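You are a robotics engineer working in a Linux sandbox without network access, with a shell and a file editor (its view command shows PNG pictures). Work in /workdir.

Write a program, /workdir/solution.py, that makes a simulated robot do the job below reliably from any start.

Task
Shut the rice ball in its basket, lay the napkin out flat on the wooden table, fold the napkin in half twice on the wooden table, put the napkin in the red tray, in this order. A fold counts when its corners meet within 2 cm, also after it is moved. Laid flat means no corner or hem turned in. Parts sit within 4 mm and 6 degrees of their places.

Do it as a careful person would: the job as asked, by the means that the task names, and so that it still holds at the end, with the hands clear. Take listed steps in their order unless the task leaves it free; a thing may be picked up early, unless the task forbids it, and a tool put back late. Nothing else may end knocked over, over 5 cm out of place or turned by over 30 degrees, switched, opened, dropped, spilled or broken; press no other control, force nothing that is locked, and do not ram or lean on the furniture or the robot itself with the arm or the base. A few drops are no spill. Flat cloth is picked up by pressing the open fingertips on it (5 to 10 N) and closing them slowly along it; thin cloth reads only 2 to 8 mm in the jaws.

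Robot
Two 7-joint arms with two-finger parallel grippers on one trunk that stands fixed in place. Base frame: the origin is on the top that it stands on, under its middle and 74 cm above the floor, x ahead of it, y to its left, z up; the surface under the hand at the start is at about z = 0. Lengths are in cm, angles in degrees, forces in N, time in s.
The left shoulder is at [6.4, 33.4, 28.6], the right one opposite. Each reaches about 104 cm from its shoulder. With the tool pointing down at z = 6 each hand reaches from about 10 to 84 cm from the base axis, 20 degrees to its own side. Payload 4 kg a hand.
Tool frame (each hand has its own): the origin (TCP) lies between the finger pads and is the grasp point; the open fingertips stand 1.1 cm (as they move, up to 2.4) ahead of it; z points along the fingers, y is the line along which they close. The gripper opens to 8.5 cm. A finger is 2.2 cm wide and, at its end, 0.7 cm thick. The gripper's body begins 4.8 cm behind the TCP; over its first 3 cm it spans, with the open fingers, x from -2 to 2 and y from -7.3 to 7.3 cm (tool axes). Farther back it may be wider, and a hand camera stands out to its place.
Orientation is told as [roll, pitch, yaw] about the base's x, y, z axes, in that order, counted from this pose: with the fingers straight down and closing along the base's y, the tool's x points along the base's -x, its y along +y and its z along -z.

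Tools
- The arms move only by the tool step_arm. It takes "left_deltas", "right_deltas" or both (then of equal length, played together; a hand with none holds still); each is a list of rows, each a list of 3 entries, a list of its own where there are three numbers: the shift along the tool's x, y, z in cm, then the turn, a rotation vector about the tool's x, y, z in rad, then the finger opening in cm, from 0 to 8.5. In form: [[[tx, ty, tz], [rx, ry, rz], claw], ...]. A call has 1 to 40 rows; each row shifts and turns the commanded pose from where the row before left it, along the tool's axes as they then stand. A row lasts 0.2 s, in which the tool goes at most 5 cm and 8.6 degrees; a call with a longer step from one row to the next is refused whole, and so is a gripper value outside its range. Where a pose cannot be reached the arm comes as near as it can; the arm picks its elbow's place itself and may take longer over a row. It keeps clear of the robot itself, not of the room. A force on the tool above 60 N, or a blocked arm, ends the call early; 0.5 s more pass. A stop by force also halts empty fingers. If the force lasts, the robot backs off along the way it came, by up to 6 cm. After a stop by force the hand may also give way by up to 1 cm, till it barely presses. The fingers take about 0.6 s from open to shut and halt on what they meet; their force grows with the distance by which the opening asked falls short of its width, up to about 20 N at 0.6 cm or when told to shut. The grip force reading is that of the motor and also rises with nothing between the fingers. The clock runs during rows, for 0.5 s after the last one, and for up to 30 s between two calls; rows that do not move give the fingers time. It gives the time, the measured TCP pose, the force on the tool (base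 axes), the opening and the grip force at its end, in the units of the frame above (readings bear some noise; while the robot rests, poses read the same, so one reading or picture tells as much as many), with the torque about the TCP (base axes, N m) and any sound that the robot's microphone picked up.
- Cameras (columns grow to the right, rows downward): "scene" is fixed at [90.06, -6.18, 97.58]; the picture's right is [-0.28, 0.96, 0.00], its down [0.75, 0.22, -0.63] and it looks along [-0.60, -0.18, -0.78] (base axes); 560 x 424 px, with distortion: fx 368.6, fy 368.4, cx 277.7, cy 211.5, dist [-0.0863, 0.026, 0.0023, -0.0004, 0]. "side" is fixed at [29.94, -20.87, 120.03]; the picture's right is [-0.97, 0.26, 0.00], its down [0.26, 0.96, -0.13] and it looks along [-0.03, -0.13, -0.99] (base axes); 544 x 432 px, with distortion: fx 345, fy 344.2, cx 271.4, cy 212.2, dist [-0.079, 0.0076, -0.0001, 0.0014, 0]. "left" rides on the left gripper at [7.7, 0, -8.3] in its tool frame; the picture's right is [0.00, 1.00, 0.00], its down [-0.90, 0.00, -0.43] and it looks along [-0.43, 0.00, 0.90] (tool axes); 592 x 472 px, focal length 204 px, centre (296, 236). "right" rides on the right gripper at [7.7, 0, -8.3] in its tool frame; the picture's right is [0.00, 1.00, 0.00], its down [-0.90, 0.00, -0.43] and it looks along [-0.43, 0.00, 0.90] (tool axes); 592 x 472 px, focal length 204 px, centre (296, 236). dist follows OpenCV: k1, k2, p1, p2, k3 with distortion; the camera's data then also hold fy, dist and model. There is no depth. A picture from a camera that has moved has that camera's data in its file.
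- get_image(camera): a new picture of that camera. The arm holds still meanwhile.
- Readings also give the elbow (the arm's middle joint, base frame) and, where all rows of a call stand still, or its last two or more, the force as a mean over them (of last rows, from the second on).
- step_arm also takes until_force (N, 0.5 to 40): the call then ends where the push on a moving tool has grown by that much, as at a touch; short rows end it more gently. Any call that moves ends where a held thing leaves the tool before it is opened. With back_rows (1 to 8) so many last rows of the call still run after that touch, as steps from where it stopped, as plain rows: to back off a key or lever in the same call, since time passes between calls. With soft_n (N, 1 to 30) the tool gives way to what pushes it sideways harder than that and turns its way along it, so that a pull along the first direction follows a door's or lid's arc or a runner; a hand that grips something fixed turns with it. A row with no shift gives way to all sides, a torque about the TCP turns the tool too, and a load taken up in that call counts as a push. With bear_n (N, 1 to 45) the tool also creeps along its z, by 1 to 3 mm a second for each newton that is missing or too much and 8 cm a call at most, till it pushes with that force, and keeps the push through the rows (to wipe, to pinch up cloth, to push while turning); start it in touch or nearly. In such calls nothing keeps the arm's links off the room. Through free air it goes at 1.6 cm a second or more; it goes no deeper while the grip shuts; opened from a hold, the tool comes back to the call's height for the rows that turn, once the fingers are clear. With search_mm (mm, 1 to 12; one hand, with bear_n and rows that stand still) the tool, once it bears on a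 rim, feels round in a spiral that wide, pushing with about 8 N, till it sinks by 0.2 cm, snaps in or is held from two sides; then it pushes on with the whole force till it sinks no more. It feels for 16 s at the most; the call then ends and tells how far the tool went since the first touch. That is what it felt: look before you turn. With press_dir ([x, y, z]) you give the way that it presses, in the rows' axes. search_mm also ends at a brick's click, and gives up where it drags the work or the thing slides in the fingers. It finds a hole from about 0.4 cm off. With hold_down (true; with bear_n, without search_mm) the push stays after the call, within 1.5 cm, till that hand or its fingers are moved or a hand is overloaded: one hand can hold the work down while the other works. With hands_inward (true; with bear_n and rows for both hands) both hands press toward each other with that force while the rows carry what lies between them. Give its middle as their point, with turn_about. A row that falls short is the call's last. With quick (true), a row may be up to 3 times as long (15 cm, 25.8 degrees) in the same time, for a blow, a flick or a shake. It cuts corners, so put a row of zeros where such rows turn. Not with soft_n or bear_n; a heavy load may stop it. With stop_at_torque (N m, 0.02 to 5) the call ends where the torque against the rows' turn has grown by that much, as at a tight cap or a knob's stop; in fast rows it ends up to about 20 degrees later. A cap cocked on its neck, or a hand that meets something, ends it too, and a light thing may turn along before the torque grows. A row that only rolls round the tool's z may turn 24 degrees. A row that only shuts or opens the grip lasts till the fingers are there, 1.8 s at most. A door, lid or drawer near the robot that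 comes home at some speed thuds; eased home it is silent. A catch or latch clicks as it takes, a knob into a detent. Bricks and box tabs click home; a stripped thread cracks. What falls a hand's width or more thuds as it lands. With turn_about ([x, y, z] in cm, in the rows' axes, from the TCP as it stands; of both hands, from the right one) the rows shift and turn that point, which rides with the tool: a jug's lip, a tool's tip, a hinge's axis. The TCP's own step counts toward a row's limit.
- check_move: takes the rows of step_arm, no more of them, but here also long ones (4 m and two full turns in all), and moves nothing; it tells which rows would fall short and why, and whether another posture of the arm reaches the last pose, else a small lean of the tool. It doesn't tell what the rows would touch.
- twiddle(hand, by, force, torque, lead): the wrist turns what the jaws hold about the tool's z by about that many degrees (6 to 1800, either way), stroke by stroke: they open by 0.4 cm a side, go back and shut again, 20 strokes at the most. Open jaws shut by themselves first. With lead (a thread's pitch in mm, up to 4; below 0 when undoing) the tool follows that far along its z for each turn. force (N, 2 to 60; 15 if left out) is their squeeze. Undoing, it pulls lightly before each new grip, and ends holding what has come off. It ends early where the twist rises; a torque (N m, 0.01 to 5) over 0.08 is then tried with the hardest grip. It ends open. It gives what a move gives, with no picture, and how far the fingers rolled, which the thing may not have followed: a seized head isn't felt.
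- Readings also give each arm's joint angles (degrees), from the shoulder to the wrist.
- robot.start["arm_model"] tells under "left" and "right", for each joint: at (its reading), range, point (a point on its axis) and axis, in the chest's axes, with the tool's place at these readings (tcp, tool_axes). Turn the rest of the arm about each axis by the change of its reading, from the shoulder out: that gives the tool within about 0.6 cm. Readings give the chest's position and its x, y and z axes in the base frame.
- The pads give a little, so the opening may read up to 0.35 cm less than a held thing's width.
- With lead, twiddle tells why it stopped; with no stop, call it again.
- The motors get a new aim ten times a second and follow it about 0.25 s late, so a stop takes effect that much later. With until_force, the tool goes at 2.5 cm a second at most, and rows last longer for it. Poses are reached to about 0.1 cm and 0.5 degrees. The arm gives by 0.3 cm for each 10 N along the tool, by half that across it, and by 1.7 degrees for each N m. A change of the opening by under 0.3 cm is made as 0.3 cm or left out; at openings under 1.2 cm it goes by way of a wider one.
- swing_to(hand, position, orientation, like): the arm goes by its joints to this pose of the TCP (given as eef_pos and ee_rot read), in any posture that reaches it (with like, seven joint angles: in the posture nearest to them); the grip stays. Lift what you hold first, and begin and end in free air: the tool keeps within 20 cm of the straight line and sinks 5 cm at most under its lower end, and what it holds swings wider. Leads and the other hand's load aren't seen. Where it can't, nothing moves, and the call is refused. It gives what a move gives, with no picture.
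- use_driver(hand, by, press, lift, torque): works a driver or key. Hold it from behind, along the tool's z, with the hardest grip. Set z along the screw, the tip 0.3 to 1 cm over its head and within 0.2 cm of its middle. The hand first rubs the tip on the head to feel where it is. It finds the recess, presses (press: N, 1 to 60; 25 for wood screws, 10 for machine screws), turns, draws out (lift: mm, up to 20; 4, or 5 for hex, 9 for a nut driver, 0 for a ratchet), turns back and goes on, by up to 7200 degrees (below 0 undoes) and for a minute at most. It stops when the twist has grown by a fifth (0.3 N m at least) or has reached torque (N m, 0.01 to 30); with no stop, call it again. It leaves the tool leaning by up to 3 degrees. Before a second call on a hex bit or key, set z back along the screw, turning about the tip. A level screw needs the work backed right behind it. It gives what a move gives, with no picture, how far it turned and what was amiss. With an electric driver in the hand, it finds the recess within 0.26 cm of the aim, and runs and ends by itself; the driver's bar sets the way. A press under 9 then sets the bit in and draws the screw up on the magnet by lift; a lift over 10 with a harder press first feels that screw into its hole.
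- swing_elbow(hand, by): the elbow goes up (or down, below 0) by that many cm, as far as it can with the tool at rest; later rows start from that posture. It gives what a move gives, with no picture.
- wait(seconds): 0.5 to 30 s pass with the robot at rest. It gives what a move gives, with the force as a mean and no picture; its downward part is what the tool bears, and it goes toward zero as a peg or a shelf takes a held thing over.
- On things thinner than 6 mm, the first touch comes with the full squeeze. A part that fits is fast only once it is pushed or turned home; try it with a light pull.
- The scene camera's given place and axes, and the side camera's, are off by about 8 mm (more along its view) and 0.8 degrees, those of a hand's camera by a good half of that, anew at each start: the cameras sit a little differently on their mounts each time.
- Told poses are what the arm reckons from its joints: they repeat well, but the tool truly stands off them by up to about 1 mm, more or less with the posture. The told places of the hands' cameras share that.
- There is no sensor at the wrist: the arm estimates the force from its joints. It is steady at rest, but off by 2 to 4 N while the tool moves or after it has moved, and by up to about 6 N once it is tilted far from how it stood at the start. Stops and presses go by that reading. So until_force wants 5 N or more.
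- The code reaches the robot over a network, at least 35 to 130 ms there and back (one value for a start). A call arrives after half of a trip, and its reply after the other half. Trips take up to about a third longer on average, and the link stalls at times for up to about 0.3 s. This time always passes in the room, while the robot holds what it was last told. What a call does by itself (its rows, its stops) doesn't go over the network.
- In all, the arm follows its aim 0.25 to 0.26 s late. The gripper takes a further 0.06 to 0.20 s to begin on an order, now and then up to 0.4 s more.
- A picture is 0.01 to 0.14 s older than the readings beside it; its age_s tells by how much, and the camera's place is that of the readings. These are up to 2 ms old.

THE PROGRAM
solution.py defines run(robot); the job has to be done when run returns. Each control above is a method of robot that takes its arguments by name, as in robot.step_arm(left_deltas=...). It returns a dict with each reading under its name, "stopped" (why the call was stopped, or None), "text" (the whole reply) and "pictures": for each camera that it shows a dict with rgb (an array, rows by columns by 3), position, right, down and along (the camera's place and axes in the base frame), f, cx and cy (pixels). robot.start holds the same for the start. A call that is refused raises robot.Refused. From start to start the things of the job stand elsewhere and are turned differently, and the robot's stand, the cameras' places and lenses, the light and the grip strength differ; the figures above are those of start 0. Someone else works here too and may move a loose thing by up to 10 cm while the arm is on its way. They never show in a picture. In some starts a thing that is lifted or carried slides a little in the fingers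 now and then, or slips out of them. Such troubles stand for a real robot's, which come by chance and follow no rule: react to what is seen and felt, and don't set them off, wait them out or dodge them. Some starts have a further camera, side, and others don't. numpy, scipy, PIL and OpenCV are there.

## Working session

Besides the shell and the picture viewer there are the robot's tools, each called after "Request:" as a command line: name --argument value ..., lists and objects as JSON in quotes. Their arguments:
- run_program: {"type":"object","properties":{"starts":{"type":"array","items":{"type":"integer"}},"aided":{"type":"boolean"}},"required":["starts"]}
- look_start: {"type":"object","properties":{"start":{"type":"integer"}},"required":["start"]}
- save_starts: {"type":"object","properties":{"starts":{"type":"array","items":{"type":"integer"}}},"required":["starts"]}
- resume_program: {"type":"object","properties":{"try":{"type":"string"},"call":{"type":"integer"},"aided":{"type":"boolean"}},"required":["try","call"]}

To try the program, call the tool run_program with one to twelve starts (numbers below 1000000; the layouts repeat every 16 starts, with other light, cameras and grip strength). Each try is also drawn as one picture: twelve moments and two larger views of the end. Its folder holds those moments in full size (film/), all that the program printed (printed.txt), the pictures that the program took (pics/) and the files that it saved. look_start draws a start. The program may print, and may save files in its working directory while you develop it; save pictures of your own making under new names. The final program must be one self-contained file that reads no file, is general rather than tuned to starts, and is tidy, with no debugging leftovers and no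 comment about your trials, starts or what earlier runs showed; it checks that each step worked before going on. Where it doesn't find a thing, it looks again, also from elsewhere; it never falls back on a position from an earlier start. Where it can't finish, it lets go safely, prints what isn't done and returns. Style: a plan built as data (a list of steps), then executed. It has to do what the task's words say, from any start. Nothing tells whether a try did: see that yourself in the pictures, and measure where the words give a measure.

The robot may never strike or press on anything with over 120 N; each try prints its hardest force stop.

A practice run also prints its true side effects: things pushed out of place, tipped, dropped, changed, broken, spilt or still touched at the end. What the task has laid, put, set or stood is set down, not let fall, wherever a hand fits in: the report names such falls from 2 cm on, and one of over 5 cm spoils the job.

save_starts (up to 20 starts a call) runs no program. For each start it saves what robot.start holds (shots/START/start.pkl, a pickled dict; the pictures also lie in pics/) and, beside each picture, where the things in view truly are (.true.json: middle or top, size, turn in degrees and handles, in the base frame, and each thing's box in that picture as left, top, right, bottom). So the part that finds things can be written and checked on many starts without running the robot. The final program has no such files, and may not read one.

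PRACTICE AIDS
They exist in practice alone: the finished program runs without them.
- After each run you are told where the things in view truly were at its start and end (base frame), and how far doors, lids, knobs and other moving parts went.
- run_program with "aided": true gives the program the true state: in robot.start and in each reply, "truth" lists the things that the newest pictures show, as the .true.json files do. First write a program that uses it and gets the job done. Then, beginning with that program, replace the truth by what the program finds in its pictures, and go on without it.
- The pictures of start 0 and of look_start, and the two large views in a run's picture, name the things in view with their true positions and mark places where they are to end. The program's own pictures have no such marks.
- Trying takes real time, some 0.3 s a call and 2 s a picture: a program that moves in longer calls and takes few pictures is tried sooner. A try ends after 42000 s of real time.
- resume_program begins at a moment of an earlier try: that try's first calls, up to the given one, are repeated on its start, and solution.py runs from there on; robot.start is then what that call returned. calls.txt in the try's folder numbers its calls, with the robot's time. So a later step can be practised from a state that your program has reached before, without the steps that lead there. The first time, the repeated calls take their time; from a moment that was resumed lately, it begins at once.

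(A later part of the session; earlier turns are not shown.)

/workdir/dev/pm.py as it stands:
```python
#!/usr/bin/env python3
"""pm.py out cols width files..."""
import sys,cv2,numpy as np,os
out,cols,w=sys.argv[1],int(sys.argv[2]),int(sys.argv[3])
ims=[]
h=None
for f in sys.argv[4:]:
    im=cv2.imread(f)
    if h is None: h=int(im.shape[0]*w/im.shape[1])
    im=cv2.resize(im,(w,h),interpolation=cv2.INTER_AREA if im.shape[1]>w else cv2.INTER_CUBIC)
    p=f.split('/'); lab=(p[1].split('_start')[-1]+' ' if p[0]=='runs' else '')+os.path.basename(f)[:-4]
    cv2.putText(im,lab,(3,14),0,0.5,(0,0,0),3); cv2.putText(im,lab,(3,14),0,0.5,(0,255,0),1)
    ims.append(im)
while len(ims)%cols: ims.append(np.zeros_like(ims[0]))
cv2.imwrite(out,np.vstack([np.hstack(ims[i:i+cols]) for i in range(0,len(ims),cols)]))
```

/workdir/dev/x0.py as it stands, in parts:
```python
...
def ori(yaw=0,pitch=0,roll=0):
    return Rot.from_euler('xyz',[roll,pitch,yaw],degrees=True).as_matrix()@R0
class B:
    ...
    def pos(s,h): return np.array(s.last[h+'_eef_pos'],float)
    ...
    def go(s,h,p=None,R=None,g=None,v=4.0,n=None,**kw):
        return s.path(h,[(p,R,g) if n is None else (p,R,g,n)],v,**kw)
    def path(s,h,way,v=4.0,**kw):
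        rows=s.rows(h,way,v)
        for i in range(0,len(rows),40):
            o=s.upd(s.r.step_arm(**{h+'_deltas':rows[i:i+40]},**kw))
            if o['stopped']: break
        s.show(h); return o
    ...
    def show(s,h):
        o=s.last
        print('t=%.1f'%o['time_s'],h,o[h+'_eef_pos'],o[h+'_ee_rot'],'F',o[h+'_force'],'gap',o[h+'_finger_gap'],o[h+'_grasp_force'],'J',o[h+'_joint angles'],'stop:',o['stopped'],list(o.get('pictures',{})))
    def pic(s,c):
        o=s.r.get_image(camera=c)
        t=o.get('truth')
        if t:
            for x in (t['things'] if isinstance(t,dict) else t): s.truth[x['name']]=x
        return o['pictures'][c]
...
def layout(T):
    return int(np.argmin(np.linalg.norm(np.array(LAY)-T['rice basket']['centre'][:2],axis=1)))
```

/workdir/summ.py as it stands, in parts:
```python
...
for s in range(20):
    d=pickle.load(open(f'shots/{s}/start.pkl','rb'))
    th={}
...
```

Request:
run_program --starts '[0,1,2,3]' --aided true

```text
start 0: the program ran to its end; ended at 24 s after 13 calls; force stops 0; side effects: napkin is still touched; picture: runs/003_start0/film.png
truly, at the start (base frame, cm): rice basket middle [42.8, -52.2, 4.0], turned 108.0 degrees; sticky rice ball middle [53.8, -67.6, 2.8], turned 100.0 degrees; woven lid middle [36.8, -77.9, 3.7], turned -43.0 degrees; napkin middle [16.2, -72.6, 1.8], its own corners [[19.8, -67.7, 0.1], [25.5, -76.9, 1.8], [16.2, -82.4, 0.1], [0.8, -65.4, 0.2]], 35% lying open; wooden table top [16.5, -22.5, 0.0], turned -90.0 degrees; rice tray top [35.7, 5.5, 0.4], turned 95.0 degrees; rice board middle [45.1, -74.0, 0.5], turned 78.0 degrees; red tray middle [35.7, 5.5, 1.0], turned 95.0 degrees
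truly, at the end (base frame, cm): rice basket middle [42.8, -52.2, 4.0], turned 108.0 degrees; sticky rice ball middle [53.8, -67.6, 2.8], turned 100.0 degrees; woven lid middle [36.8, -77.9, 3.7], turned -43.0 degrees; napkin middle [29.9, -49.9, 27.0], its own corners [[28.6, -50.1, 20.1], [35.8, -50.1, 4.8], [25.3, -46.6, 16.4], [23.7, -49.4, 47.4]], 15% lying open; wooden table top [16.5, -22.5, 0.0], turned -90.0 degrees; rice tray top [35.7, 5.5, 0.4], turned 95.0 degrees; red tray middle [35.7, 5.5, 1.0], turned 95.0 degrees
t=2.7 right [4.98, -67.31, 12.03] [0.2, 0.0, -25.1] F [-0.4, 0.2, 1.1] gap 5.04 0.1 J [-68.9, 22.5, 30.0, 121.9, -17.5, 39.8, -94.5] stop: None []
t=3.9 right [4.85, -67.38, 3.15] [0.3, 0.1, -25.1] F [-0.2, 1.0, 2.7] gap 5.04 0.0 J [-78.0, 34.6, 19.3, 126.0, -28.0, 23.6, -85.1] stop: None []
t=5.4 right [4.91, -67.43, 2.22] [0.2, 0.0, -25.1] F [-1.3, 1.0, 3.4] gap 5.04 0.4 J [-79.0, 36.0, 17.9, 126.3, -29.2, 21.8, -84.0] stop: stopped in row 4 (right hand): the force on the tool changed by as much as was asked; the commanded pose now lies on the row's line, as far along as the tool got []
t=13.6 right [4.9, -67.46, 2.55] [0.0, -0.2, -25.1] F [-0.3, 0.6, 7.8] gap 0.2 2.8 J [-78.9, 35.5, 18.1, 126.4, -29.4, 22.1, -83.7] stop: None []
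t=15.2 right [4.87, -67.19, 9.7] [0.1, -0.1, -25.1] F [-1.0, -0.1, -0.8] gap 0.2 3.1 J [-70.6, 25.5, 28.5, 123.8, -21.0, 35.4, -90.9] stop: None []
t=18.2 right [4.95, -67.23, 49.95] [0.1, -0.1, -25.0] F [0.2, -0.2, 0.3] gap 0.2 3.3 J [-59.1, 6.5, 40.1, 65.2, -4.6, 109.8, -107.5] stop: None []
  NAP {'centre': [6.9, -68.3, 27.1], 'corners': [[16.3, -66.4, 13.5], [7.1, -59.0, 19.6], [-1.8, -70.0, 16.6], [1.8, -76.8, 14.1]], 'top_z': 48.6, 'own_corners': [[5.6, -67.1, 20.1], [12.4, -72.9, 5.1], [4.2, -62.9, 16.5], [1.6, -64.7, 47.4]], 'lies_open': 0.16}
t=21.4 right [27.94, -50.04, 49.89] [0.2, 0.0, 0.0] F [-1.2, -0.7, 1.3] gap 0.2 2.9 J [-29.0, -2.8, 8.5, 73.7, 0.3, 109.2, -142.4] stop: None []
  NAP {'centre': [29.9, -49.9, 27.0], 'corners': [[36.2, -42.9, 13.4], [25.5, -42.0, 19.4], [24.2, -57.3, 16.3], [30.1, -59.8, 14.0]], 'top_z': 48.6, 'own_corners': [[28.7, -50.0, 20.1], [35.7, -50.1, 4.8], [25.3, -46.6, 16.4], [23.7, -49.4, 47.4]], 'lies_open': 0.14}
real 137.93597722053528

start 1: the program ran to its end; ended at 24 s after 13 calls; force stops 0; side effects: napkin is still touched; picture: runs/003_start1/film.png
truly, at the start (base frame, cm): rice basket middle [45.5, -45.8, 4.0], turned -148.0 degrees; sticky rice ball middle [55.3, -66.9, 2.2], turned -6.0 degrees; woven lid middle [43.1, -77.4, 3.6], turned -57.0 degrees; napkin middle [18.8, -71.6, 1.8], its own corners [[21.5, -67.8, 0.1], [28.6, -72.0, 2.2], [21.7, -83.9, 0.1], [6.1, -66.1, 0.1]], 37% lying open; wooden table top [16.5, -17.5, 0.0], turned -90.0 degrees; rice tray top [38.3, 9.1, 0.4], turned 78.0 degrees; red tray middle [38.3, 9.1, 1.0], turned 78.0 degrees; rice board middle [47.2, -65.7, 0.5], turned 82.0 degrees
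truly, at the end (base frame, cm): rice basket middle [45.5, -45.8, 4.0], turned -148.0 degrees; sticky rice ball middle [55.3, -66.9, 2.2], turned -6.0 degrees; woven lid middle [43.1, -77.4, 3.6], turned -57.0 degrees; napkin middle [27.5, -50.1, 29.4], its own corners [[29.7, -47.7, 20.8], [27.6, -46.1, 7.3], [23.0, -52.7, 20.5], [30.4, -48.4, 44.5]], 12% lying open; wooden table top [16.5, -17.5, 0.0], turned -90.0 degrees; rice tray top [38.3, 9.1, 0.4], turned 78.0 degrees; red tray middle [38.3, 9.1, 1.0], turned 78.0 degrees
t=2.8 right [9.74, -67.67, 11.98] [0.0, -0.5, 66.8] F [0.3, 1.2, -0.5] gap 5.03 0.0 J [-88.0, 22.1, -4.8, 119.8, 2.5, 38.6, -31.7] stop: None []
t=4.0 right [9.79, -67.77, 3.17] [0.1, -0.4, 66.7] F [0.8, 0.1, 0.7] gap 5.03 0.1 J [-85.9, 34.3, -2.4, 124.2, 3.3, 22.0, -32.4] stop: None []
t=5.6 right [9.72, -67.84, 2.23] [0.1, -0.4, 66.7] F [2.4, 0.9, 0.7] gap 5.03 0.0 J [-85.7, 35.8, -2.1, 124.4, 3.2, 20.2, -32.3] stop: stopped in row 4 (right hand): the force on the tool changed by as much as was asked; the commanded pose now lies on the row's line, as far along as the tool got []
t=14.1 right [9.79, -67.85, 2.51] [-0.3, 0.1, 66.6] F [1.2, 0.4, 7.0] gap 0.27 7.2 J [-85.9, 35.2, -2.2, 124.9, 3.0, 19.8, -32.1] stop: None []
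t=15.7 right [9.76, -67.67, 9.71] [-0.4, 0.0, 66.5] F [1.8, 0.8, 1.0] gap 0.2 3.6 J [-86.5, 24.6, -2.8, 121.9, 1.6, 33.4, -30.9] stop: None []
t=18.8 right [10.03, -67.76, 49.94] [-0.1, -0.1, 66.6] F [0.5, 0.5, -0.1] gap 0.2 4.9 J [-86.5, 7.5, -3.4, 62.8, 0.3, 109.7, -30.2] stop: None []
  NAP {'centre': [9.9, -68.5, 29.5], 'corners': [[19.0, -61.7, 21.2], [6.3, -63.4, 12.5], [5.0, -73.3, 13.5], [12.5, -79.8, 21.9]], 'top_z': 49.6, 'own_corners': [[11.7, -61.8, 20.6], [4.5, -67.2, 7.4], [9.7, -75.4, 21.0], [9.8, -65.1, 44.3]], 'lies_open': 0.12}
t=21.6 right [28.07, -49.98, 49.99] [0.1, 0.1, 0.1] F [0.9, 1.5, 0.0] gap 0.2 4.3 J [-62.3, -2.0, -22.7, 72.7, -0.8, 109.3, -140.6] stop: None []
  NAP {'centre': [27.5, -50.2, 29.4], 'corners': [[34.7, -56.5, 19.9], [36.2, -51.6, 20.6], [21.6, -44.1, 14.5], [22.1, -56.5, 21.2]], 'top_z': 49.8, 'own_corners': [[29.9, -47.7, 20.7], [27.7, -46.2, 7.2], [23.0, -52.7, 20.5], [30.4, -48.4, 44.5]], 'lies_open': 0.12}
real 145.04377365112305

start 2: the program ran to its end; ended at 28 s after 13 calls; force stops 0; side effects: napkin is still touched; picture: runs/003_start2/film.png
truly, at the start (base frame, cm): rice basket middle [43.6, -55.7, 4.0], turned 107.0 degrees; sticky rice ball middle [36.9, -66.2, 2.2], turned 1.0 degrees; woven lid middle [37.5, -85.1, 3.6], turned 150.0 degrees; napkin middle [15.5, -86.2, 1.7], its own corners [[20.6, -82.9, 0.1], [25.5, -90.4, 0.8], [16.0, -95.5, 0.1], [3.2, -81.4, 0.1]], 33% lying open; wooden table top [16.5, -27.5, 0.0], turned -90.0 degrees; rice tray top [37.8, -6.6, 0.4], turned 113.0 degrees; red tray middle [37.8, -6.6, 1.0], turned 113.0 degrees
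truly, at the end (base frame, cm): rice basket middle [43.6, -55.7, 4.0], turned 107.0 degrees; sticky rice ball middle [36.9, -66.2, 2.2], turned 1.0 degrees; woven lid middle [37.5, -85.1, 3.6], turned 150.0 degrees; napkin middle [31.1, -50.1, 35.9], its own corners [[31.8, -43.8, 24.2], [36.5, -54.9, 17.4], [27.3, -50.3, 28.0], [23.5, -51.6, 44.2]], 12% lying open; wooden table top [16.5, -27.5, 0.0], turned -90.0 degrees; rice tray top [37.8, -6.6, 0.4], turned 113.0 degrees; red tray middle [37.8, -6.6, 1.0], turned 113.0 degrees
t=1.4 right [7.8, -83.2, 11.98] [0.1, -0.2, -21.3] F [-0.3, -0.2, -0.3] gap 8.52 0.1 J [-71.0, 38.8, 27.8, 91.4, -21.2, 55.0, -95.4] stop: None []
t=2.6 right [7.84, -83.23, 3.14] [0.0, -0.2, -21.2] F [-0.8, -0.5, -1.8] gap 8.52 0.0 J [-73.6, 46.9, 23.6, 95.1, -25.5, 43.3, -91.8] stop: None []
t=4.5 right [7.84, -83.27, 1.26] [0.0, -0.3, -21.2] F [-0.8, -1.0, 1.3] gap 8.52 0.2 J [-74.2, 48.9, 22.7, 95.4, -26.6, 41.1, -90.9] stop: stopped in row 6 (right hand): the force on the tool changed by as much as was asked; the commanded pose now lies on the row's line, as far along as the tool got []
t=17.1 right [7.92, -83.32, 2.59] [0.0, -0.1, -21.3] F [0.0, -0.2, 7.3] gap 0.24 6.3 J [-73.3, 47.7, 23.8, 95.0, -26.1, 43.0, -91.7] stop: None []
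t=18.6 right [7.86, -83.11, 9.65] [0.0, -0.1, -21.3] F [0.3, -1.0, -0.3] gap 0.21 5.3 J [-71.0, 40.8, 27.7, 93.0, -22.8, 51.8, -94.1] stop: None []
t=21.9 right [7.83, -83.06, 48.88] [-1.2, -0.8, -21.5] F [-1.0, -0.6, -1.5] gap 0.21 4.9 J [-84.4, 31.2, 12.2, 29.9, -7.6, 117.9, -110.4] stop: None []
  NAP {'centre': [10.4, -84.0, 35.6], 'corners': [[18.6, -84.9, 22.4], [12.7, -77.6, 23.5], [2.2, -82.9, 44.6], [8.7, -90.1, 21.7]], 'top_z': 49.5, 'own_corners': [[12.7, -77.6, 23.5], [12.0, -90.0, 17.1], [6.5, -82.6, 28.9], [2.8, -82.8, 43.3]], 'lies_open': 0.11}
t=25.3 right [28.09, -50.12, 49.77] [0.0, 0.2, -0.2] F [-0.1, -0.9, -1.2] gap 0.21 5.3 J [-45.6, -2.2, -7.1, 73.4, -0.2, 108.9, -141.8] stop: None []
  NAP {'centre': [31.1, -50.1, 35.9], 'corners': [[39.2, -48.5, 22.4], [36.0, -44.2, 24.9], [23.0, -52.0, 45.4], [32.5, -56.8, 22.9]], 'top_z': 50.4, 'own_corners': [[31.8, -43.8, 24.2], [36.5, -54.9, 17.4], [27.3, -50.3, 28.0], [23.5, -51.6, 44.2]], 'lies_open': 0.12}
real 192.5769646167755

start 3: the program ran to its end; ended at 19 s after 13 calls; force stops 0; side effects: none; picture: runs/003_start3/film.png
truly, at the start (base frame, cm): rice basket middle [45.6, -49.8, 4.0], turned -93.0 degrees; sticky rice ball middle [44.6, -64.0, 3.2], turned -109.0 degrees; woven lid middle [38.7, -77.8, 3.9], turned 124.0 degrees; napkin middle [20.2, -77.7, 1.7], its own corners [[24.9, -76.5, 0.1], [29.3, -81.7, 1.8], [21.9, -93.3, 0.1], [5.9, -72.1, 0.1]], 34% lying open; wooden table top [16.5, -22.5, 0.0], turned -90.0 degrees; rice tray top [35.6, 5.2, 0.4], turned 79.0 degrees; rice board middle [41.5, -69.5, 0.5], turned 90.0 degrees; red tray middle [35.6, 5.2, 1.0], turned 79.0 degrees
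truly, at the end (base frame, cm): rice basket middle [45.6, -49.8, 4.0], turned -93.0 degrees; sticky rice ball middle [44.6, -64.0, 3.2], turned -109.0 degrees; woven lid middle [38.7, -77.8, 3.9], turned 124.0 degrees; napkin middle [20.1, -77.6, 1.7], its own corners [[24.9, -76.5, 0.1], [29.3, -81.7, 1.8], [22.0, -93.3, 0.1], [5.8, -71.2, 0.7]], 34% lying open; wooden table top [16.5, -22.5, 0.0], turned -90.0 degrees; rice tray top [35.6, 5.2, 0.4], turned 79.0 degrees; red tray middle [35.6, 5.2, 1.0], turned 79.0 degrees
t=1.7 right [9.63, -73.51, 11.98] [0.0, 0.1, -21.5] F [0.1, -1.8, -0.1] gap 4.0 0.0 J [-63.6, 29.1, 29.8, 110.6, -19.7, 45.3, -97.2] stop: None []
t=3.0 right [9.61, -73.58, 3.1] [0.0, 0.3, -21.4] F [-0.2, 0.4, 0.7] gap 4.0 0.2 J [-69.8, 39.2, 21.6, 114.3, -26.1, 31.3, -91.8] stop: None []
t=4.5 right [9.64, -73.72, 2.4] [-0.1, 0.2, -21.4] F [0.3, 0.9, 1.8] gap 4.0 0.2 J [-70.2, 40.1, 21.0, 114.3, -26.9, 30.3, -91.2] stop: stopped in row 4 (right hand): the force on the tool changed by as much as was asked; the commanded pose now lies on the row's line, as far along as the tool got []
t=8.1 right [9.67, -73.8, 2.52] [-0.1, -0.3, -21.6] F [0.1, 0.4, 10.2] gap 0.0 32.3 J [-70.8, 39.9, 20.7, 114.4, -27.3, 30.2, -90.7] stop: None []
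t=9.6 right [9.66, -73.46, 9.64] [0.1, -0.2, -21.2] F [-1.4, -1.2, -0.5] gap 0.0 32.1 J [-65.7, 31.4, 27.4, 112.1, -21.5, 41.5, -95.1] stop: None []
t=12.6 right [9.75, -73.37, 49.96] [0.0, -0.1, -21.2] F [-1.5, -1.7, -0.9] gap 0.0 32.5 J [-62.7, 16.8, 37.0, 53.1, -11.0, 113.0, -107.0] stop: None []
  NAP {'centre': [20.1, -77.6, 1.7], 'corners': [[22.0, -93.3, 0.1], [27.2, -70.5, 2.9], [5.8, -71.2, 0.7], [10.9, -89.5, 0.3]], 'top_z': 6.1, 'own_corners': [[24.9, -76.5, 0.1], [29.3, -81.7, 1.8], [22.0, -93.3, 0.1], [5.8, -71.2, 0.7]], 'lies_open': 0.34}
t=15.7 right [28.0, -50.24, 49.97] [-0.1, 0.1, -0.2] F [-0.5, -0.7, 0.0] gap 0.0 32.0 J [-25.7, -2.7, 11.6, 73.5, 0.7, 109.2, -142.7] stop: None []
  NAP {'centre': [20.1, -77.6, 1.7], 'corners': [[22.0, -93.3, 0.1], [27.2, -70.5, 2.9], [5.8, -71.2, 0.7], [10.9, -89.5, 0.3]], 'top_z': 6.1, 'own_corners': [[24.9, -76.5, 0.1], [29.3, -81.7, 1.8], [22.0, -93.3, 0.1], [5.8, -71.2, 0.7]], 'lies_open': 0.34}
real 60.7824227809906
```

```bash
cd /workdir; for r in runs/00[3-6]*; do echo $r; cut -c1-230 $r/printed.txt | sed 's/J \[.*\] stop/stop/'; done
```

```text
runs/003_start0
t=2.7 right [4.98, -67.31, 12.03] [0.2, 0.0, -25.1] F [-0.4, 0.2, 1.1] gap 5.04 0.1 stop: None []
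t=3.9 right [4.85, -67.38, 3.15] [0.3, 0.1, -25.1] F [-0.2, 1.0, 2.7] gap 5.04 0.0 stop: None []
t=5.4 right [4.91, -67.43, 2.22] [0.2, 0.0, -25.1] F [-1.3, 1.0, 3.4] gap 5.04 0.4 stop: stopped in row 4 (right hand): the force on the tool changed by as much as was asked; the co
t=13.6 right [4.9, -67.46, 2.55] [0.0, -0.2, -25.1] F [-0.3, 0.6, 7.8] gap 0.2 2.8 stop: None []
t=15.2 right [4.87, -67.19, 9.7] [0.1, -0.1, -25.1] F [-1.0, -0.1, -0.8] gap 0.2 3.1 stop: None []
t=18.2 right [4.95, -67.23, 49.95] [0.1, -0.1, -25.0] F [0.2, -0.2, 0.3] gap 0.2 3.3 stop: None []
  NAP {'centre': [6.9, -68.3, 27.1], 'corners': [[16.3, -66.4, 13.5], [7.1, -59.0, 19.6], [-1.8, -70.0, 16.6], [1.8, -76.8, 14.1]], 'top_z': 48.6, 'own_corners': [[5.6, -67.1, 20.1], [12.4, -72.9, 5.1], [4.2, -62.9, 16.5], [1.6, -
t=21.4 right [27.94, -50.04, 49.89] [0.2, 0.0, 0.0] F [-1.2, -0.7, 1.3] gap 0.2 2.9 stop: None []
  NAP {'centre': [29.9, -49.9, 27.0], 'corners': [[36.2, -42.9, 13.4], [25.5, -42.0, 19.4], [24.2, -57.3, 16.3], [30.1, -59.8, 14.0]], 'top_z': 48.6, 'own_corners': [[28.7, -50.0, 20.1], [35.7, -50.1, 4.8], [25.3, -46.6, 16.4], [2
real 137.93597722053528
runs/003_start1
t=2.8 right [9.74, -67.67, 11.98] [0.0, -0.5, 66.8] F [0.3, 1.2, -0.5] gap 5.03 0.0 stop: None []
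t=4.0 right [9.79, -67.77, 3.17] [0.1, -0.4, 66.7] F [0.8, 0.1, 0.7] gap 5.03 0.1 stop: None []
t=5.6 right [9.72, -67.84, 2.23] [0.1, -0.4, 66.7] F [2.4, 0.9, 0.7] gap 5.03 0.0 stop: stopped in row 4 (right hand): the force on the tool changed by as much as was asked; the comma
t=14.1 right [9.79, -67.85, 2.51] [-0.3, 0.1, 66.6] F [1.2, 0.4, 7.0] gap 0.27 7.2 stop: None []
t=15.7 right [9.76, -67.67, 9.71] [-0.4, 0.0, 66.5] F [1.8, 0.8, 1.0] gap 0.2 3.6 stop: None []
t=18.8 right [10.03, -67.76, 49.94] [-0.1, -0.1, 66.6] F [0.5, 0.5, -0.1] gap 0.2 4.9 stop: None []
  NAP {'centre': [9.9, -68.5, 29.5], 'corners': [[19.0, -61.7, 21.2], [6.3, -63.4, 12.5], [5.0, -73.3, 13.5], [12.5, -79.8, 21.9]], 'top_z': 49.6, 'own_corners': [[11.7, -61.8, 20.6], [4.5, -67.2, 7.4], [9.7, -75.4, 21.0], [9.8, -
t=21.6 right [28.07, -49.98, 49.99] [0.1, 0.1, 0.1] F [0.9, 1.5, 0.0] gap 0.2 4.3 stop: None []
  NAP {'centre': [27.5, -50.2, 29.4], 'corners': [[34.7, -56.5, 19.9], [36.2, -51.6, 20.6], [21.6, -44.1, 14.5], [22.1, -56.5, 21.2]], 'top_z': 49.8, 'own_corners': [[29.9, -47.7, 20.7], [27.7, -46.2, 7.2], [23.0, -52.7, 20.5], [3
real 145.04377365112305
runs/003_start2
t=1.4 right [7.8, -83.2, 11.98] [0.1, -0.2, -21.3] F [-0.3, -0.2, -0.3] gap 8.52 0.1 stop: None []
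t=2.6 right [7.84, -83.23, 3.14] [0.0, -0.2, -21.2] F [-0.8, -0.5, -1.8] gap 8.52 0.0 stop: None []
t=4.5 right [7.84, -83.27, 1.26] [0.0, -0.3, -21.2] F [-0.8, -1.0, 1.3] gap 8.52 0.2 stop: stopped in row 6 (right hand): the force on the tool changed by as much as was asked; the c
t=17.1 right [7.92, -83.32, 2.59] [0.0, -0.1, -21.3] F [0.0, -0.2, 7.3] gap 0.24 6.3 stop: None []
t=18.6 right [7.86, -83.11, 9.65] [0.0, -0.1, -21.3] F [0.3, -1.0, -0.3] gap 0.21 5.3 stop: None []
t=21.9 right [7.83, -83.06, 48.88] [-1.2, -0.8, -21.5] F [-1.0, -0.6, -1.5] gap 0.21 4.9 stop: None []
  NAP {'centre': [10.4, -84.0, 35.6], 'corners': [[18.6, -84.9, 22.4], [12.7, -77.6, 23.5], [2.2, -82.9, 44.6], [8.7, -90.1, 21.7]], 'top_z': 49.5, 'own_corners': [[12.7, -77.6, 23.5], [12.0, -90.0, 17.1], [6.5, -82.6, 28.9], [2.8
t=25.3 right [28.09, -50.12, 49.77] [0.0, 0.2, -0.2] F [-0.1, -0.9, -1.2] gap 0.21 5.3 stop: None []
  NAP {'centre': [31.1, -50.1, 35.9], 'corners': [[39.2, -48.5, 22.4], [36.0, -44.2, 24.9], [23.0, -52.0, 45.4], [32.5, -56.8, 22.9]], 'top_z': 50.4, 'own_corners': [[31.8, -43.8, 24.2], [36.5, -54.9, 17.4], [27.3, -50.3, 28.0], [
real 192.5769646167755
runs/003_start3
t=1.7 right [9.63, -73.51, 11.98] [0.0, 0.1, -21.5] F [0.1, -1.8, -0.1] gap 4.0 0.0 stop: None []
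t=3.0 right [9.61, -73.58, 3.1] [0.0, 0.3, -21.4] F [-0.2, 0.4, 0.7] gap 4.0 0.2 stop: None []
t=4.5 right [9.64, -73.72, 2.4] [-0.1, 0.2, -21.4] F [0.3, 0.9, 1.8] gap 4.0 0.2 stop: stopped in row 4 (right hand): the force on the tool changed by as much as was asked; the comm
t=8.1 right [9.67, -73.8, 2.52] [-0.1, -0.3, -21.6] F [0.1, 0.4, 10.2] gap 0.0 32.3 stop: None []
t=9.6 right [9.66, -73.46, 9.64] [0.1, -0.2, -21.2] F [-1.4, -1.2, -0.5] gap 0.0 32.1 stop: None []
t=12.6 right [9.75, -73.37, 49.96] [0.0, -0.1, -21.2] F [-1.5, -1.7, -0.9] gap 0.0 32.5 stop: None []
  NAP {'centre': [20.1, -77.6, 1.7], 'corners': [[22.0, -93.3, 0.1], [27.2, -70.5, 2.9], [5.8, -71.2, 0.7], [10.9, -89.5, 0.3]], 'top_z': 6.1, 'own_corners': [[24.9, -76.5, 0.1], [29.3, -81.7, 1.8], [22.0, -93.3, 0.1], [5.8, -71.2
t=15.7 right [28.0, -50.24, 49.97] [-0.1, 0.1, -0.2] F [-0.5, -0.7, 0.0] gap 0.0 32.0 stop: None []
  NAP {'centre': [20.1, -77.6, 1.7], 'corners': [[22.0, -93.3, 0.1], [27.2, -70.5, 2.9], [5.8, -71.2, 0.7], [10.9, -89.5, 0.3]], 'top_z': 6.1, 'own_corners': [[24.9, -76.5, 0.1], [29.3, -81.7, 1.8], [22.0, -93.3, 0.1], [5.8, -71.2
real 60.7824227809906
```

```bash
cd /workdir; ls runs/003_start0/pics | grep png | tr '\n' ' '; dev/pm.py v/a.png 4 440 $(for s in 0 1 3; do ls runs/003_start$s/pics/*.png | grep -v /000_ | sed -n '1p;2p;3p;5p'; done)
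```

```text
000_left.png 000_right.png 000_scene.png 000_side.png 003_right.png 008_right.png 010_right.png 012_scene.png 016_scene.png 
```

View /workdir/v/a.png

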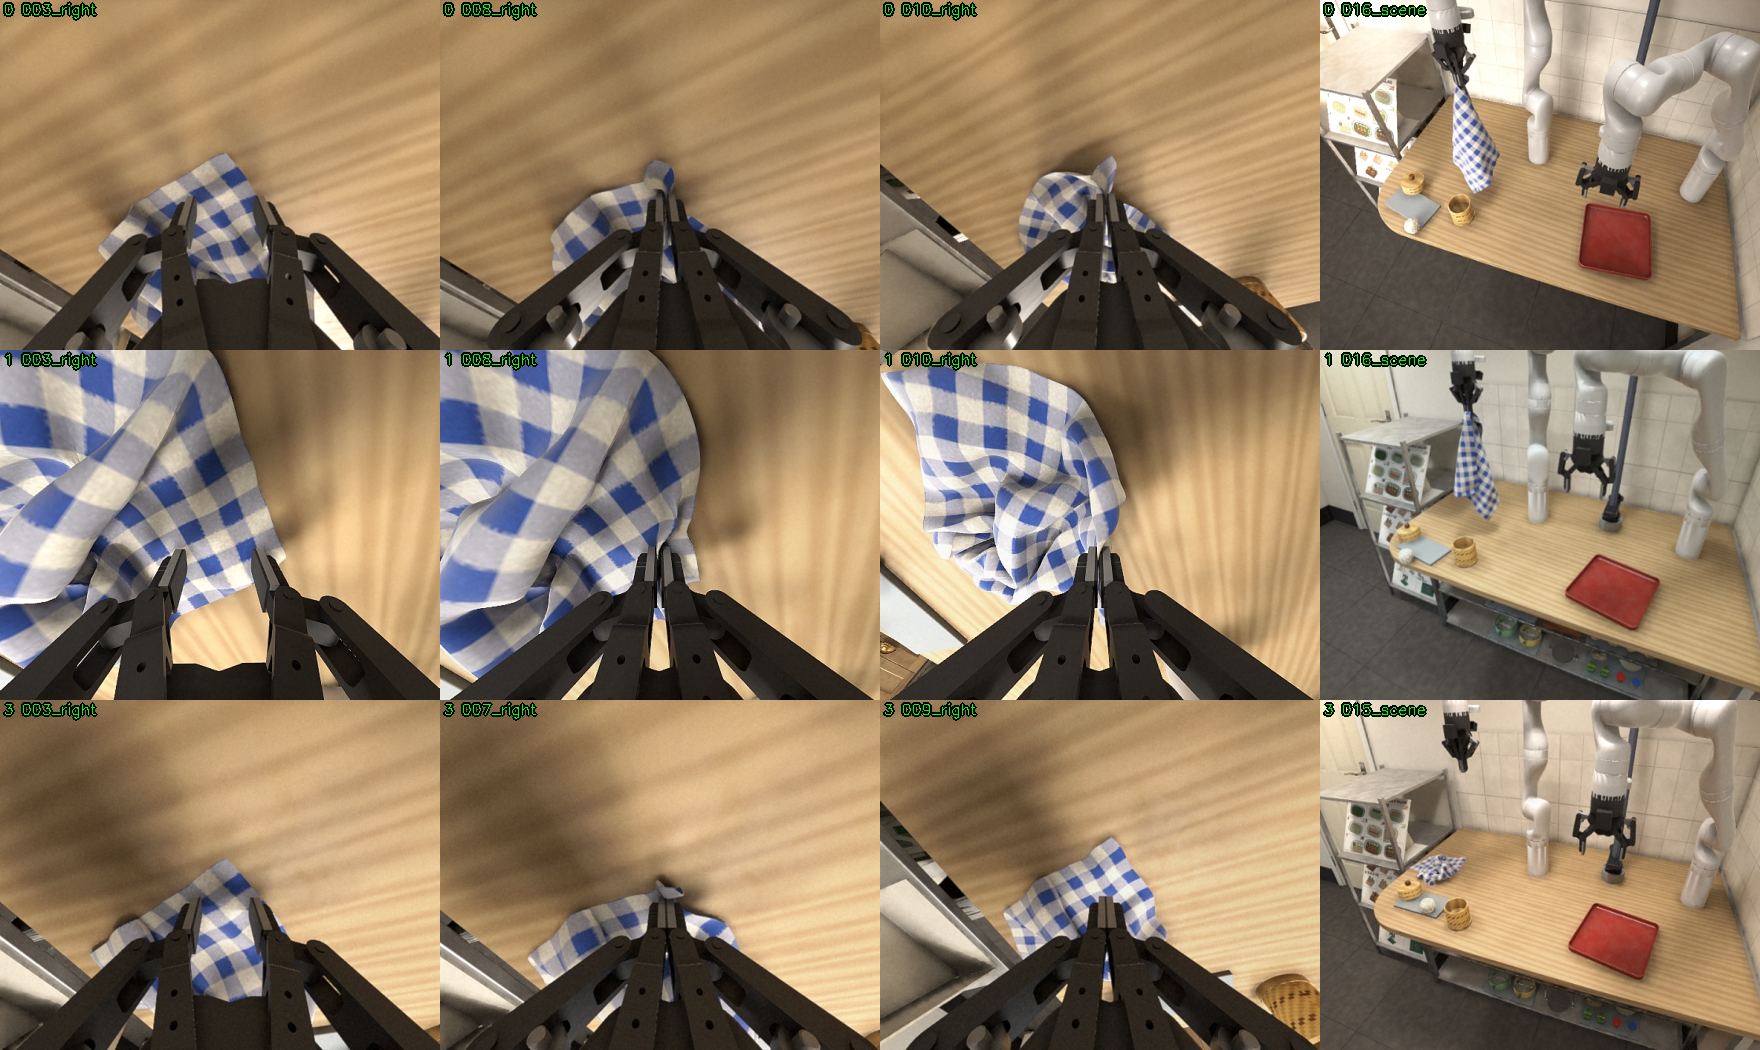

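```bash
cd /workdir && cat >> dev/x0.py <<'E'
_LOG=open('log.txt','a')
def print(*a):
    _LOG.write(' '.join(str(x) for x in a)+'\n'); _LOG.flush()
def tilt(yaw,t,toward):
    """tool at yaw, fingers leaning by t degrees toward the compass direction"""
    a=np.radians(toward); ax=np.array([np.sin(a),-np.cos(a),0])
    return Rot.from_rotvec(ax*np.radians(t)).as_matrix()@ori(yaw)
E
cat > dev/e3.py <<'E'
def run(robot):
    b=B(robot); T=b.truth; L=layout(T); t0=time.time()
    tr=T['red tray']; c=np.array(tr['centre']); a=(tr['yaw']+45)%90-45
    n=np.array([-np.sin(np.radians(a)),np.cos(np.radians(a)),0])
    p=c-n*12.3
    b.go('left',[p[0],p[1],10],ori(a),4)
    b.go('left',[p[0],p[1],3.4],v=2)
    b.path('left',[(None,None,0,1),(None,None,0,2)]); b.pic('left')
    b.go('left',[p[0],p[1]+22-c[1],3.4],v=2); print('truth without picture',b.truth['red tray'])
    b.go('left',g=4,n=2); b.go('left',b.pos('left')+[0,0,8]); b.pic('scene'); print(b.truth['red tray'])
    # gripper modes on the bare table
    for F,seq in [(7,[5,4.5,4,3.5,3,2.5,2,1.5,1,.5,0,0,0]),(10,[5,4.5,4,3.5,3,2.5,2,1.5,1,.5,0,0,0]),(7,[0,0,0]),(7,[4,3,2,1.3,0,0]),(5,[4,3,2,1.3,0,0])]:
        print('mode',F,seq)
        b.go('left',[35,-15,3.2],ori(0),5)
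        b.path('left',[(None,None,g,1) for g in seq],bear_n=F)
        b.go('left',[35,-15,5],g=0)
        b.go('left',g=0,n=2)
    b.go('left',[35,10,25],ori(0),5)
    b.go('right',[40,-35,25],ori(0),5)
    for x,y in [(23,-30),(20,-30),(23,-20),(26,-26)]:
      for yaw in (0,90,-90,180):
        for t in (0,15,25):
            tw=np.degrees(np.arctan2(-33-y,6-x))
            rows=b.rows('right',[([35,-30,15],ori(yaw),5),([x,y,2.3],tilt(yaw,t,tw),5)],v=4)
            o=robot.check_move(right_deltas=rows[:40]); print(x,y,yaw,t,len(rows),o['text'][:330].replace('\n',' | '))
    print(o)
    print('real',time.time()-t0)
E
cat dev/x0.py dev/e3.py > solution.py
```

```text
(no output)
```

Request:
run_program --starts '[0]' --aided true

```text
start 0: the program ran to its end; ended at 62 s after 78 calls; force stops 0; side effects: rice tray was pushed out of place; picture: runs/004_start0/film.png
truly, at the start (base frame, cm): rice basket middle [42.8, -52.2, 4.0], turned 108.0 degrees; sticky rice ball middle [53.8, -67.6, 2.8], turned 100.0 degrees; woven lid middle [36.8, -77.9, 3.7], turned -43.0 degrees; napkin middle [16.2, -72.6, 1.8], its own corners [[19.8, -67.7, 0.1], [25.5, -76.9, 1.8], [16.2, -82.4, 0.1], [0.8, -65.4, 0.2]], 35% lying open; wooden table top [16.5, -22.5, 0.0], turned -90.0 degrees; rice tray top [35.7, 5.5, 0.4], turned 95.0 degrees; rice board middle [45.1, -74.0, 0.5], turned 78.0 degrees; red tray middle [35.7, 5.5, 1.0], turned 95.0 degrees
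truly, at the end (base frame, cm): rice basket middle [42.8, -52.2, 4.0], turned 108.0 degrees; sticky rice ball middle [53.8, -67.6, 2.8], turned 100.0 degrees; woven lid middle [36.8, -77.9, 3.7], turned -43.0 degrees; napkin middle [16.2, -72.6, 1.8], its own corners [[19.8, -67.7, 0.1], [25.5, -76.9, 1.8], [16.2, -82.4, 0.1], [0.8, -65.4, 0.2]], 35% lying open; wooden table top [16.5, -22.5, 0.0], turned -90.0 degrees; rice tray top [35.6, 22.0, 0.4], turned 95.0 degrees; red tray middle [35.6, 22.0, 1.0], turned 95.0 degrees
```

```bash
cd /workdir; r=$(ls -d runs/* | tail -1); ls $r; cut -c1-260 $r/log.txt | sed 's/J \[.*\] stop/stop/' | awk 'NR<=33 || NR%3==1' | head -60
```

```text
calls.txt
film
film.png
log.txt
pics
printed.txt
solution.py
t=2.2 left [36.75, -6.78, 10.05] [0.1, -0.1, 4.8] F [-0.7, -0.2, 0.9] gap 4.0 0.0 stop: None []
t=3.5 left [36.8, -6.77, 3.29] [0.2, 0.0, 4.8] F [-0.8, -1.2, 1.1] gap 4.0 0.0 stop: None []
t=5.3 left [36.82, -6.77, 3.3] [0.1, 0.0, 5.0] F [-0.5, -1.2, 0.8] gap 0.4 17.3 stop: None []
t=8.0 left [36.73, 9.86, 3.39] [0.1, 0.0, 4.8] F [-1.2, -2.1, -0.1] gap 0.4 17.7 stop: None []
truth without picture {'name': 'red tray', 'centre': [35.6, 22.1, 1.0], 'size': [25.0, 25.0, 2.0], 'yaw': 95.0, 'tilt': 0, 'foot_top_z': [0.0, 2.1]}
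t=9.3 left [36.75, 9.75, 3.38] [0.1, 0.0, 4.8] F [-0.6, -1.3, -0.5] gap 4.0 0.1 stop: None []
t=10.5 left [36.7, 9.77, 11.46] [0.1, 0.0, 4.8] F [-0.9, -0.2, -0.1] gap 4.0 0.0 stop: None []
{'name': 'red tray', 'centre': [35.6, 22.0, 1.0], 'size': [25.0, 25.0, 2.0], 'yaw': 95.0, 'tilt': 0, 'foot_top_z': [0.0, 2.0]}
mode 7 [5, 4.5, 4, 3.5, 3, 2.5, 2, 1.5, 1, 0.5, 0, 0, 0]
t=13.5 left [35.13, -15.0, 3.25] [-0.2, 0.1, 0.1] F [-1.7, 0.3, 1.0] gap 5.0 0.1 stop: None []
t=22.8 left [35.24, -14.9, 2.42] [0.0, -0.1, 0.1] F [-1.7, 2.5, 8.2] gap 0.0 16.3 stop: None []
t=24.4 left [34.89, -15.09, 4.51] [0.0, -0.1, 0.1] F [-1.2, -0.6, 0.4] gap 0.0 16.5 stop: None []
t=25.4 left [34.9, -15.1, 4.54] [0.0, -0.1, 0.1] F [-1.3, -0.5, 0.4] gap 0.0 16.4 stop: None []
mode 10 [5, 4.5, 4, 3.5, 3, 2.5, 2, 1.5, 1, 0.5, 0, 0, 0]
t=26.6 left [34.93, -15.0, 3.2] [0.0, -0.1, 0.1] F [-0.5, 0.3, 2.0] gap 5.04 0.0 stop: None []
t=34.9 left [35.03, -15.02, 2.45] [0.0, -0.1, 0.1] F [-0.9, 0.0, 0.5] gap 1.44 0.0 stop: stopped in row 8 (left hand): the held thing left the tool; the commanded pose is now the measured one []
t=36.2 left [35.03, -15.0, 4.99] [0.0, -0.1, 0.1] F [-0.7, -1.0, -1.9] gap 0.0 16.6 stop: None []
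t=37.2 left [35.03, -14.99, 4.98] [0.0, -0.1, 0.1] F [-0.7, -1.1, -1.8] gap 0.0 16.1 stop: None []
mode 7 [0, 0, 0]
t=38.5 left [35.01, -15.05, 3.21] [0.1, 0.0, 0.1] F [-0.8, 0.3, 0.3] gap 4.96 0.1 stop: None []
t=40.2 left [35.0, -15.0, 2.42] [0.1, 0.0, 0.1] F [-0.7, -0.1, 0.4] gap 0.0 14.1 stop: None []
t=41.0 left [34.96, -14.98, 5.03] [0.1, -0.1, 0.1] F [-0.5, -0.6, -0.7] gap 0.0 14.7 stop: None []
t=42.0 left [34.96, -14.98, 5.0] [0.1, 0.0, 0.1] F [-0.6, -0.5, -0.6] gap 0.0 14.6 stop: None []
mode 7 [4, 3, 2, 1.3, 0, 0]
t=43.3 left [35.05, -15.04, 3.2] [-0.2, -0.1, 0.1] F [-1.1, 0.5, 0.3] gap 5.04 0.1 stop: None []
t=45.7 left [35.09, -15.04, 2.42] [-0.2, -0.1, 0.1] F [-1.3, -0.3, 1.6] gap 0.0 15.5 stop: None []
t=46.4 left [34.92, -14.92, 4.87] [-0.2, -0.1, 0.1] F [-1.2, -0.7, 0.0] gap 0.0 15.2 stop: None []
t=47.4 left [34.93, -14.95, 4.92] [-0.3, -0.1, 0.1] F [-1.8, -0.1, 0.1] gap 0.0 15.0 stop: None []
mode 5 [4, 3, 2, 1.3, 0, 0]
t=48.7 left [34.95, -14.99, 3.21] [0.2, 0.0, -0.4] F [-0.6, -0.5, -0.1] gap 5.04 0.1 stop: None []
t=51.1 left [34.98, -15.04, 2.61] [0.2, 0.1, -0.4] F [-0.9, 0.0, 0.8] gap 0.0 15.6 stop: None []
t=51.9 left [35.02, -14.9, 5.02] [0.1, 0.0, -0.4] F [-1.0, -0.7, -0.6] gap 0.0 14.8 stop: None []
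t=52.8 left [35.0, -14.92, 4.98] [0.2, 0.1, -0.4] F [-0.6, -0.7, -0.6] gap 0.0 14.9 stop: None []
t=55.2 left [34.88, 10.04, 24.97] [-0.2, -0.1, 0.1] F [-1.2, -1.2, 0.4] gap 5.04 0.1 stop: None []
23 -30 0 15 9 every row is in reach
23 -30 90 15 17 every row is in reach
23 -30 -90 15 18 right hand would fall short: row 12, 13, 14, 15, 16, 17, 18 (row 12: the arm would meet the other arm; short by 0.7 cm and 5.0 degrees; another posture of the arm reaches the last pose)
23 -30 180 15 29 every row is in reach
20 -30 0 15 9 right hand would fall short: row 9 (row 9: joint 4, 7 at its end (1 is at the shoulder); short by 3.6 cm and 2.0 degrees; no clear posture reaches the last pose from here; it does with the tool turned by [-15.0, 0.0, 4.0] degrees about the base a
20 -30 90 15 17 right hand would fall short: row 17 (row 17: joint 4 at its end (1 is at the shoulder); short by 2.7 cm and 2.0 degrees; no clear posture reaches the last pose from here; it does with the tool turned by [-15.0, 0.0, 4.0] degrees about the base 
20 -30 -90 15 18 right hand would fall short: row 12, 13, 14, 15, 16, 17, 18 (row 12: the arm would meet the other arm; short by 0.7 cm and 5.0 degrees; no clear posture reaches the last pose from here; it does with the tool turned by [0.0, 15.0, -1.0] degrees
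20 -30 180 15 29 right hand would fall short: row 29 (row 29: joint 4 at its end (1 is at the shoulder); short by 2.7 cm and 2.0 degrees; no clear posture reaches the last pose from here; it does with the tool turned by [-15.0, 0.0, 4.0] degrees about the base
23 -20 0 15 10 every row is in reach
23 -20 90 15 18 every row is in reach
23 -20 -90 15 19 right hand would fall short: row 12, 13, 14, 15, 16, 17, 18, 19 (row 12: the arm would meet the other arm; short by 0.7 cm and 5.0 degrees; another posture of the arm reaches the last pose)
23 -20 180 15 30 every row is in reach
26 -26 0 15 9 every row is in reach
26 -26 90 15 17 every row is in reach
26 -26 -90 15 18 right hand would fall short: row 12, 13, 14, 15, 16, 17, 18 (row 12: the arm would meet the other arm; short by 0.7 cm and 5.0 degrees; another posture of the arm reaches the last pose)
26 -26 180 15 29 every row is in reach
real 62.85969567298889
```

```bash
cd /workdir
cat > dev/vis0.py <<'E'
def cam_axes(pic):
    return np.array([pic['right'],pic['down'],pic['along']],float)
def project(pic,P):
    q=(np.asarray(P,float)-pic['position'])@cam_axes(pic).T
    z=np.maximum(q[...,2],1e-3); x=q[...,0]/z; y=q[...,1]/z
    if 'dist' in pic:
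        k1,k2,p1,p2,k3=pic['dist']; r2=np.minimum(x*x+y*y,2.0); k=1+r2*(k1+r2*(k2+r2*k3))
        x,y=x*k+2*p1*x*y+p2*(r2+2*x*x),y*k+p1*(r2+2*y*y)+2*p2*x*y
    return np.stack([pic['f']*x+pic['cx'],pic.get('fy',pic['f'])*y+pic['cy']],-1)
class Top:
    def __init__(s,pic,centre,half,z=0.1,res=0.1):
        s.res=res; n=int(2*half/res); s.o=np.array(centre[:2],float)-half
        i,j=np.mgrid[0:n,0:n]
        uv=project(pic,np.stack([s.o[0]+i*res,s.o[1]+j*res,np.full(i.shape,z)],-1)).astype(np.float32)
        s.rgb=cv2.remap(pic['rgb'],uv[...,0],uv[...,1],cv2.INTER_CUBIC)
        h,w=pic['rgb'].shape[:2]
        s.seen=(uv[...,0]>0)&(uv[...,0]<w-1)&(uv[...,1]>0)&(uv[...,1]<h-1)
    def xy(s,px): return s.o+np.asarray(px,float)[...,::-1]*s.res
    def px(s,xy): return ((np.asarray(xy,float)[...,:2]-s.o)/s.res)[...,::-1]
def disc(r): return cv2.getStructuringElement(cv2.MORPH_ELLIPSE,(2*int(r)+1,)*2)
def cloth_mask(t):
    f=cv2.GaussianBlur(t.rgb.astype(np.float32),(0,0),1.0)+6
    warm=np.log(f[...,0]/f[...,2]); lum=f.mean(-1)
    ok=t.seen&(lum>45)
    wood=np.percentile(warm[ok],70)
    blue=t.seen&(warm<wood-0.95)&(f[...,2]>50)
    blue=cv2.morphologyEx(blue.astype(np.uint8),cv2.MORPH_OPEN,disc(0.2/t.res))
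    if not blue.any(): return np.zeros_like(blue)
    near=cv2.distanceTransform(1-blue,cv2.DIST_L2,5)*t.res
    ring=ok&(near>5)&(near<9)&(warm>wood-0.3)
    core=cv2.morphologyEx(blue,cv2.MORPH_CLOSE,disc(3/t.res))>0
    white=np.percentile(warm[core&t.seen],85)
    w=cv2.blur(ring.astype(np.float32),(201,201)); local=(cv2.blur(warm*ring,(201,201))+1e-3*wood)/(w+1e-3)
    m=(t.seen&(warm<(white+local)/2)&(near<5)&((lum>55)|core)).astype(np.uint8)
    m=cv2.morphologyEx(m,cv2.MORPH_OPEN,disc(0.2/t.res))
    n,lab=cv2.connectedComponents(m)
    k=np.argmax(np.bincount(lab[blue>0],minlength=n)[1:])+1
    c=max(cv2.findContours((lab==k).astype(np.uint8),cv2.RETR_EXTERNAL,cv2.CHAIN_APPROX_NONE)[0],key=len)
    m[:]=0; cv2.drawContours(m,[c],-1,1,-1)
    t.warm=warm; t.white=white; t.wood=wood
    return m
E
cat > dev/t1.py <<'E'
import pickle,json,glob,numpy as np,cv2
exec(open('dev/vis0.py').read())
ims=[]
for s in range(16):
    d=pickle.load(open(f'shots/{s}/start.pkl','rb'))
    n=[t for t in json.load(open(f'shots/{s}/pics/000_right.true.json'))['things'] if t['name']=='napkin'][0]
    t=Top(d['pictures']['right'],n['centre'],20)
    m=cloth_mask(t); im=t.rgb[...,::-1].copy()
    cv2.drawContours(im,cv2.findContours(m,cv2.RETR_EXTERNAL,cv2.CHAIN_APPROX_NONE)[0],-1,(0,255,0),1)
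    for i,c in enumerate(n['own_corners']):
        p=t.px(c).round().astype(int); cv2.circle(im,tuple(p),3,(0,0,255),-1); cv2.putText(im,str(i),tuple(p+3),0,.5,(0,0,255),1)
    cv2.putText(im,'%d %.2f %.2f'%(s,t.white,t.wood),(3,15),0,.5,(0,0,0),1)
    ims.append(im[20:370,25:375] if 0 else im)
cv2.imwrite('v/a.png',np.vstack([np.hstack(ims[i:i+4]) for i in range(0,16,4)]))
E
python3 dev/t1.py
```

```text
(no output)
```

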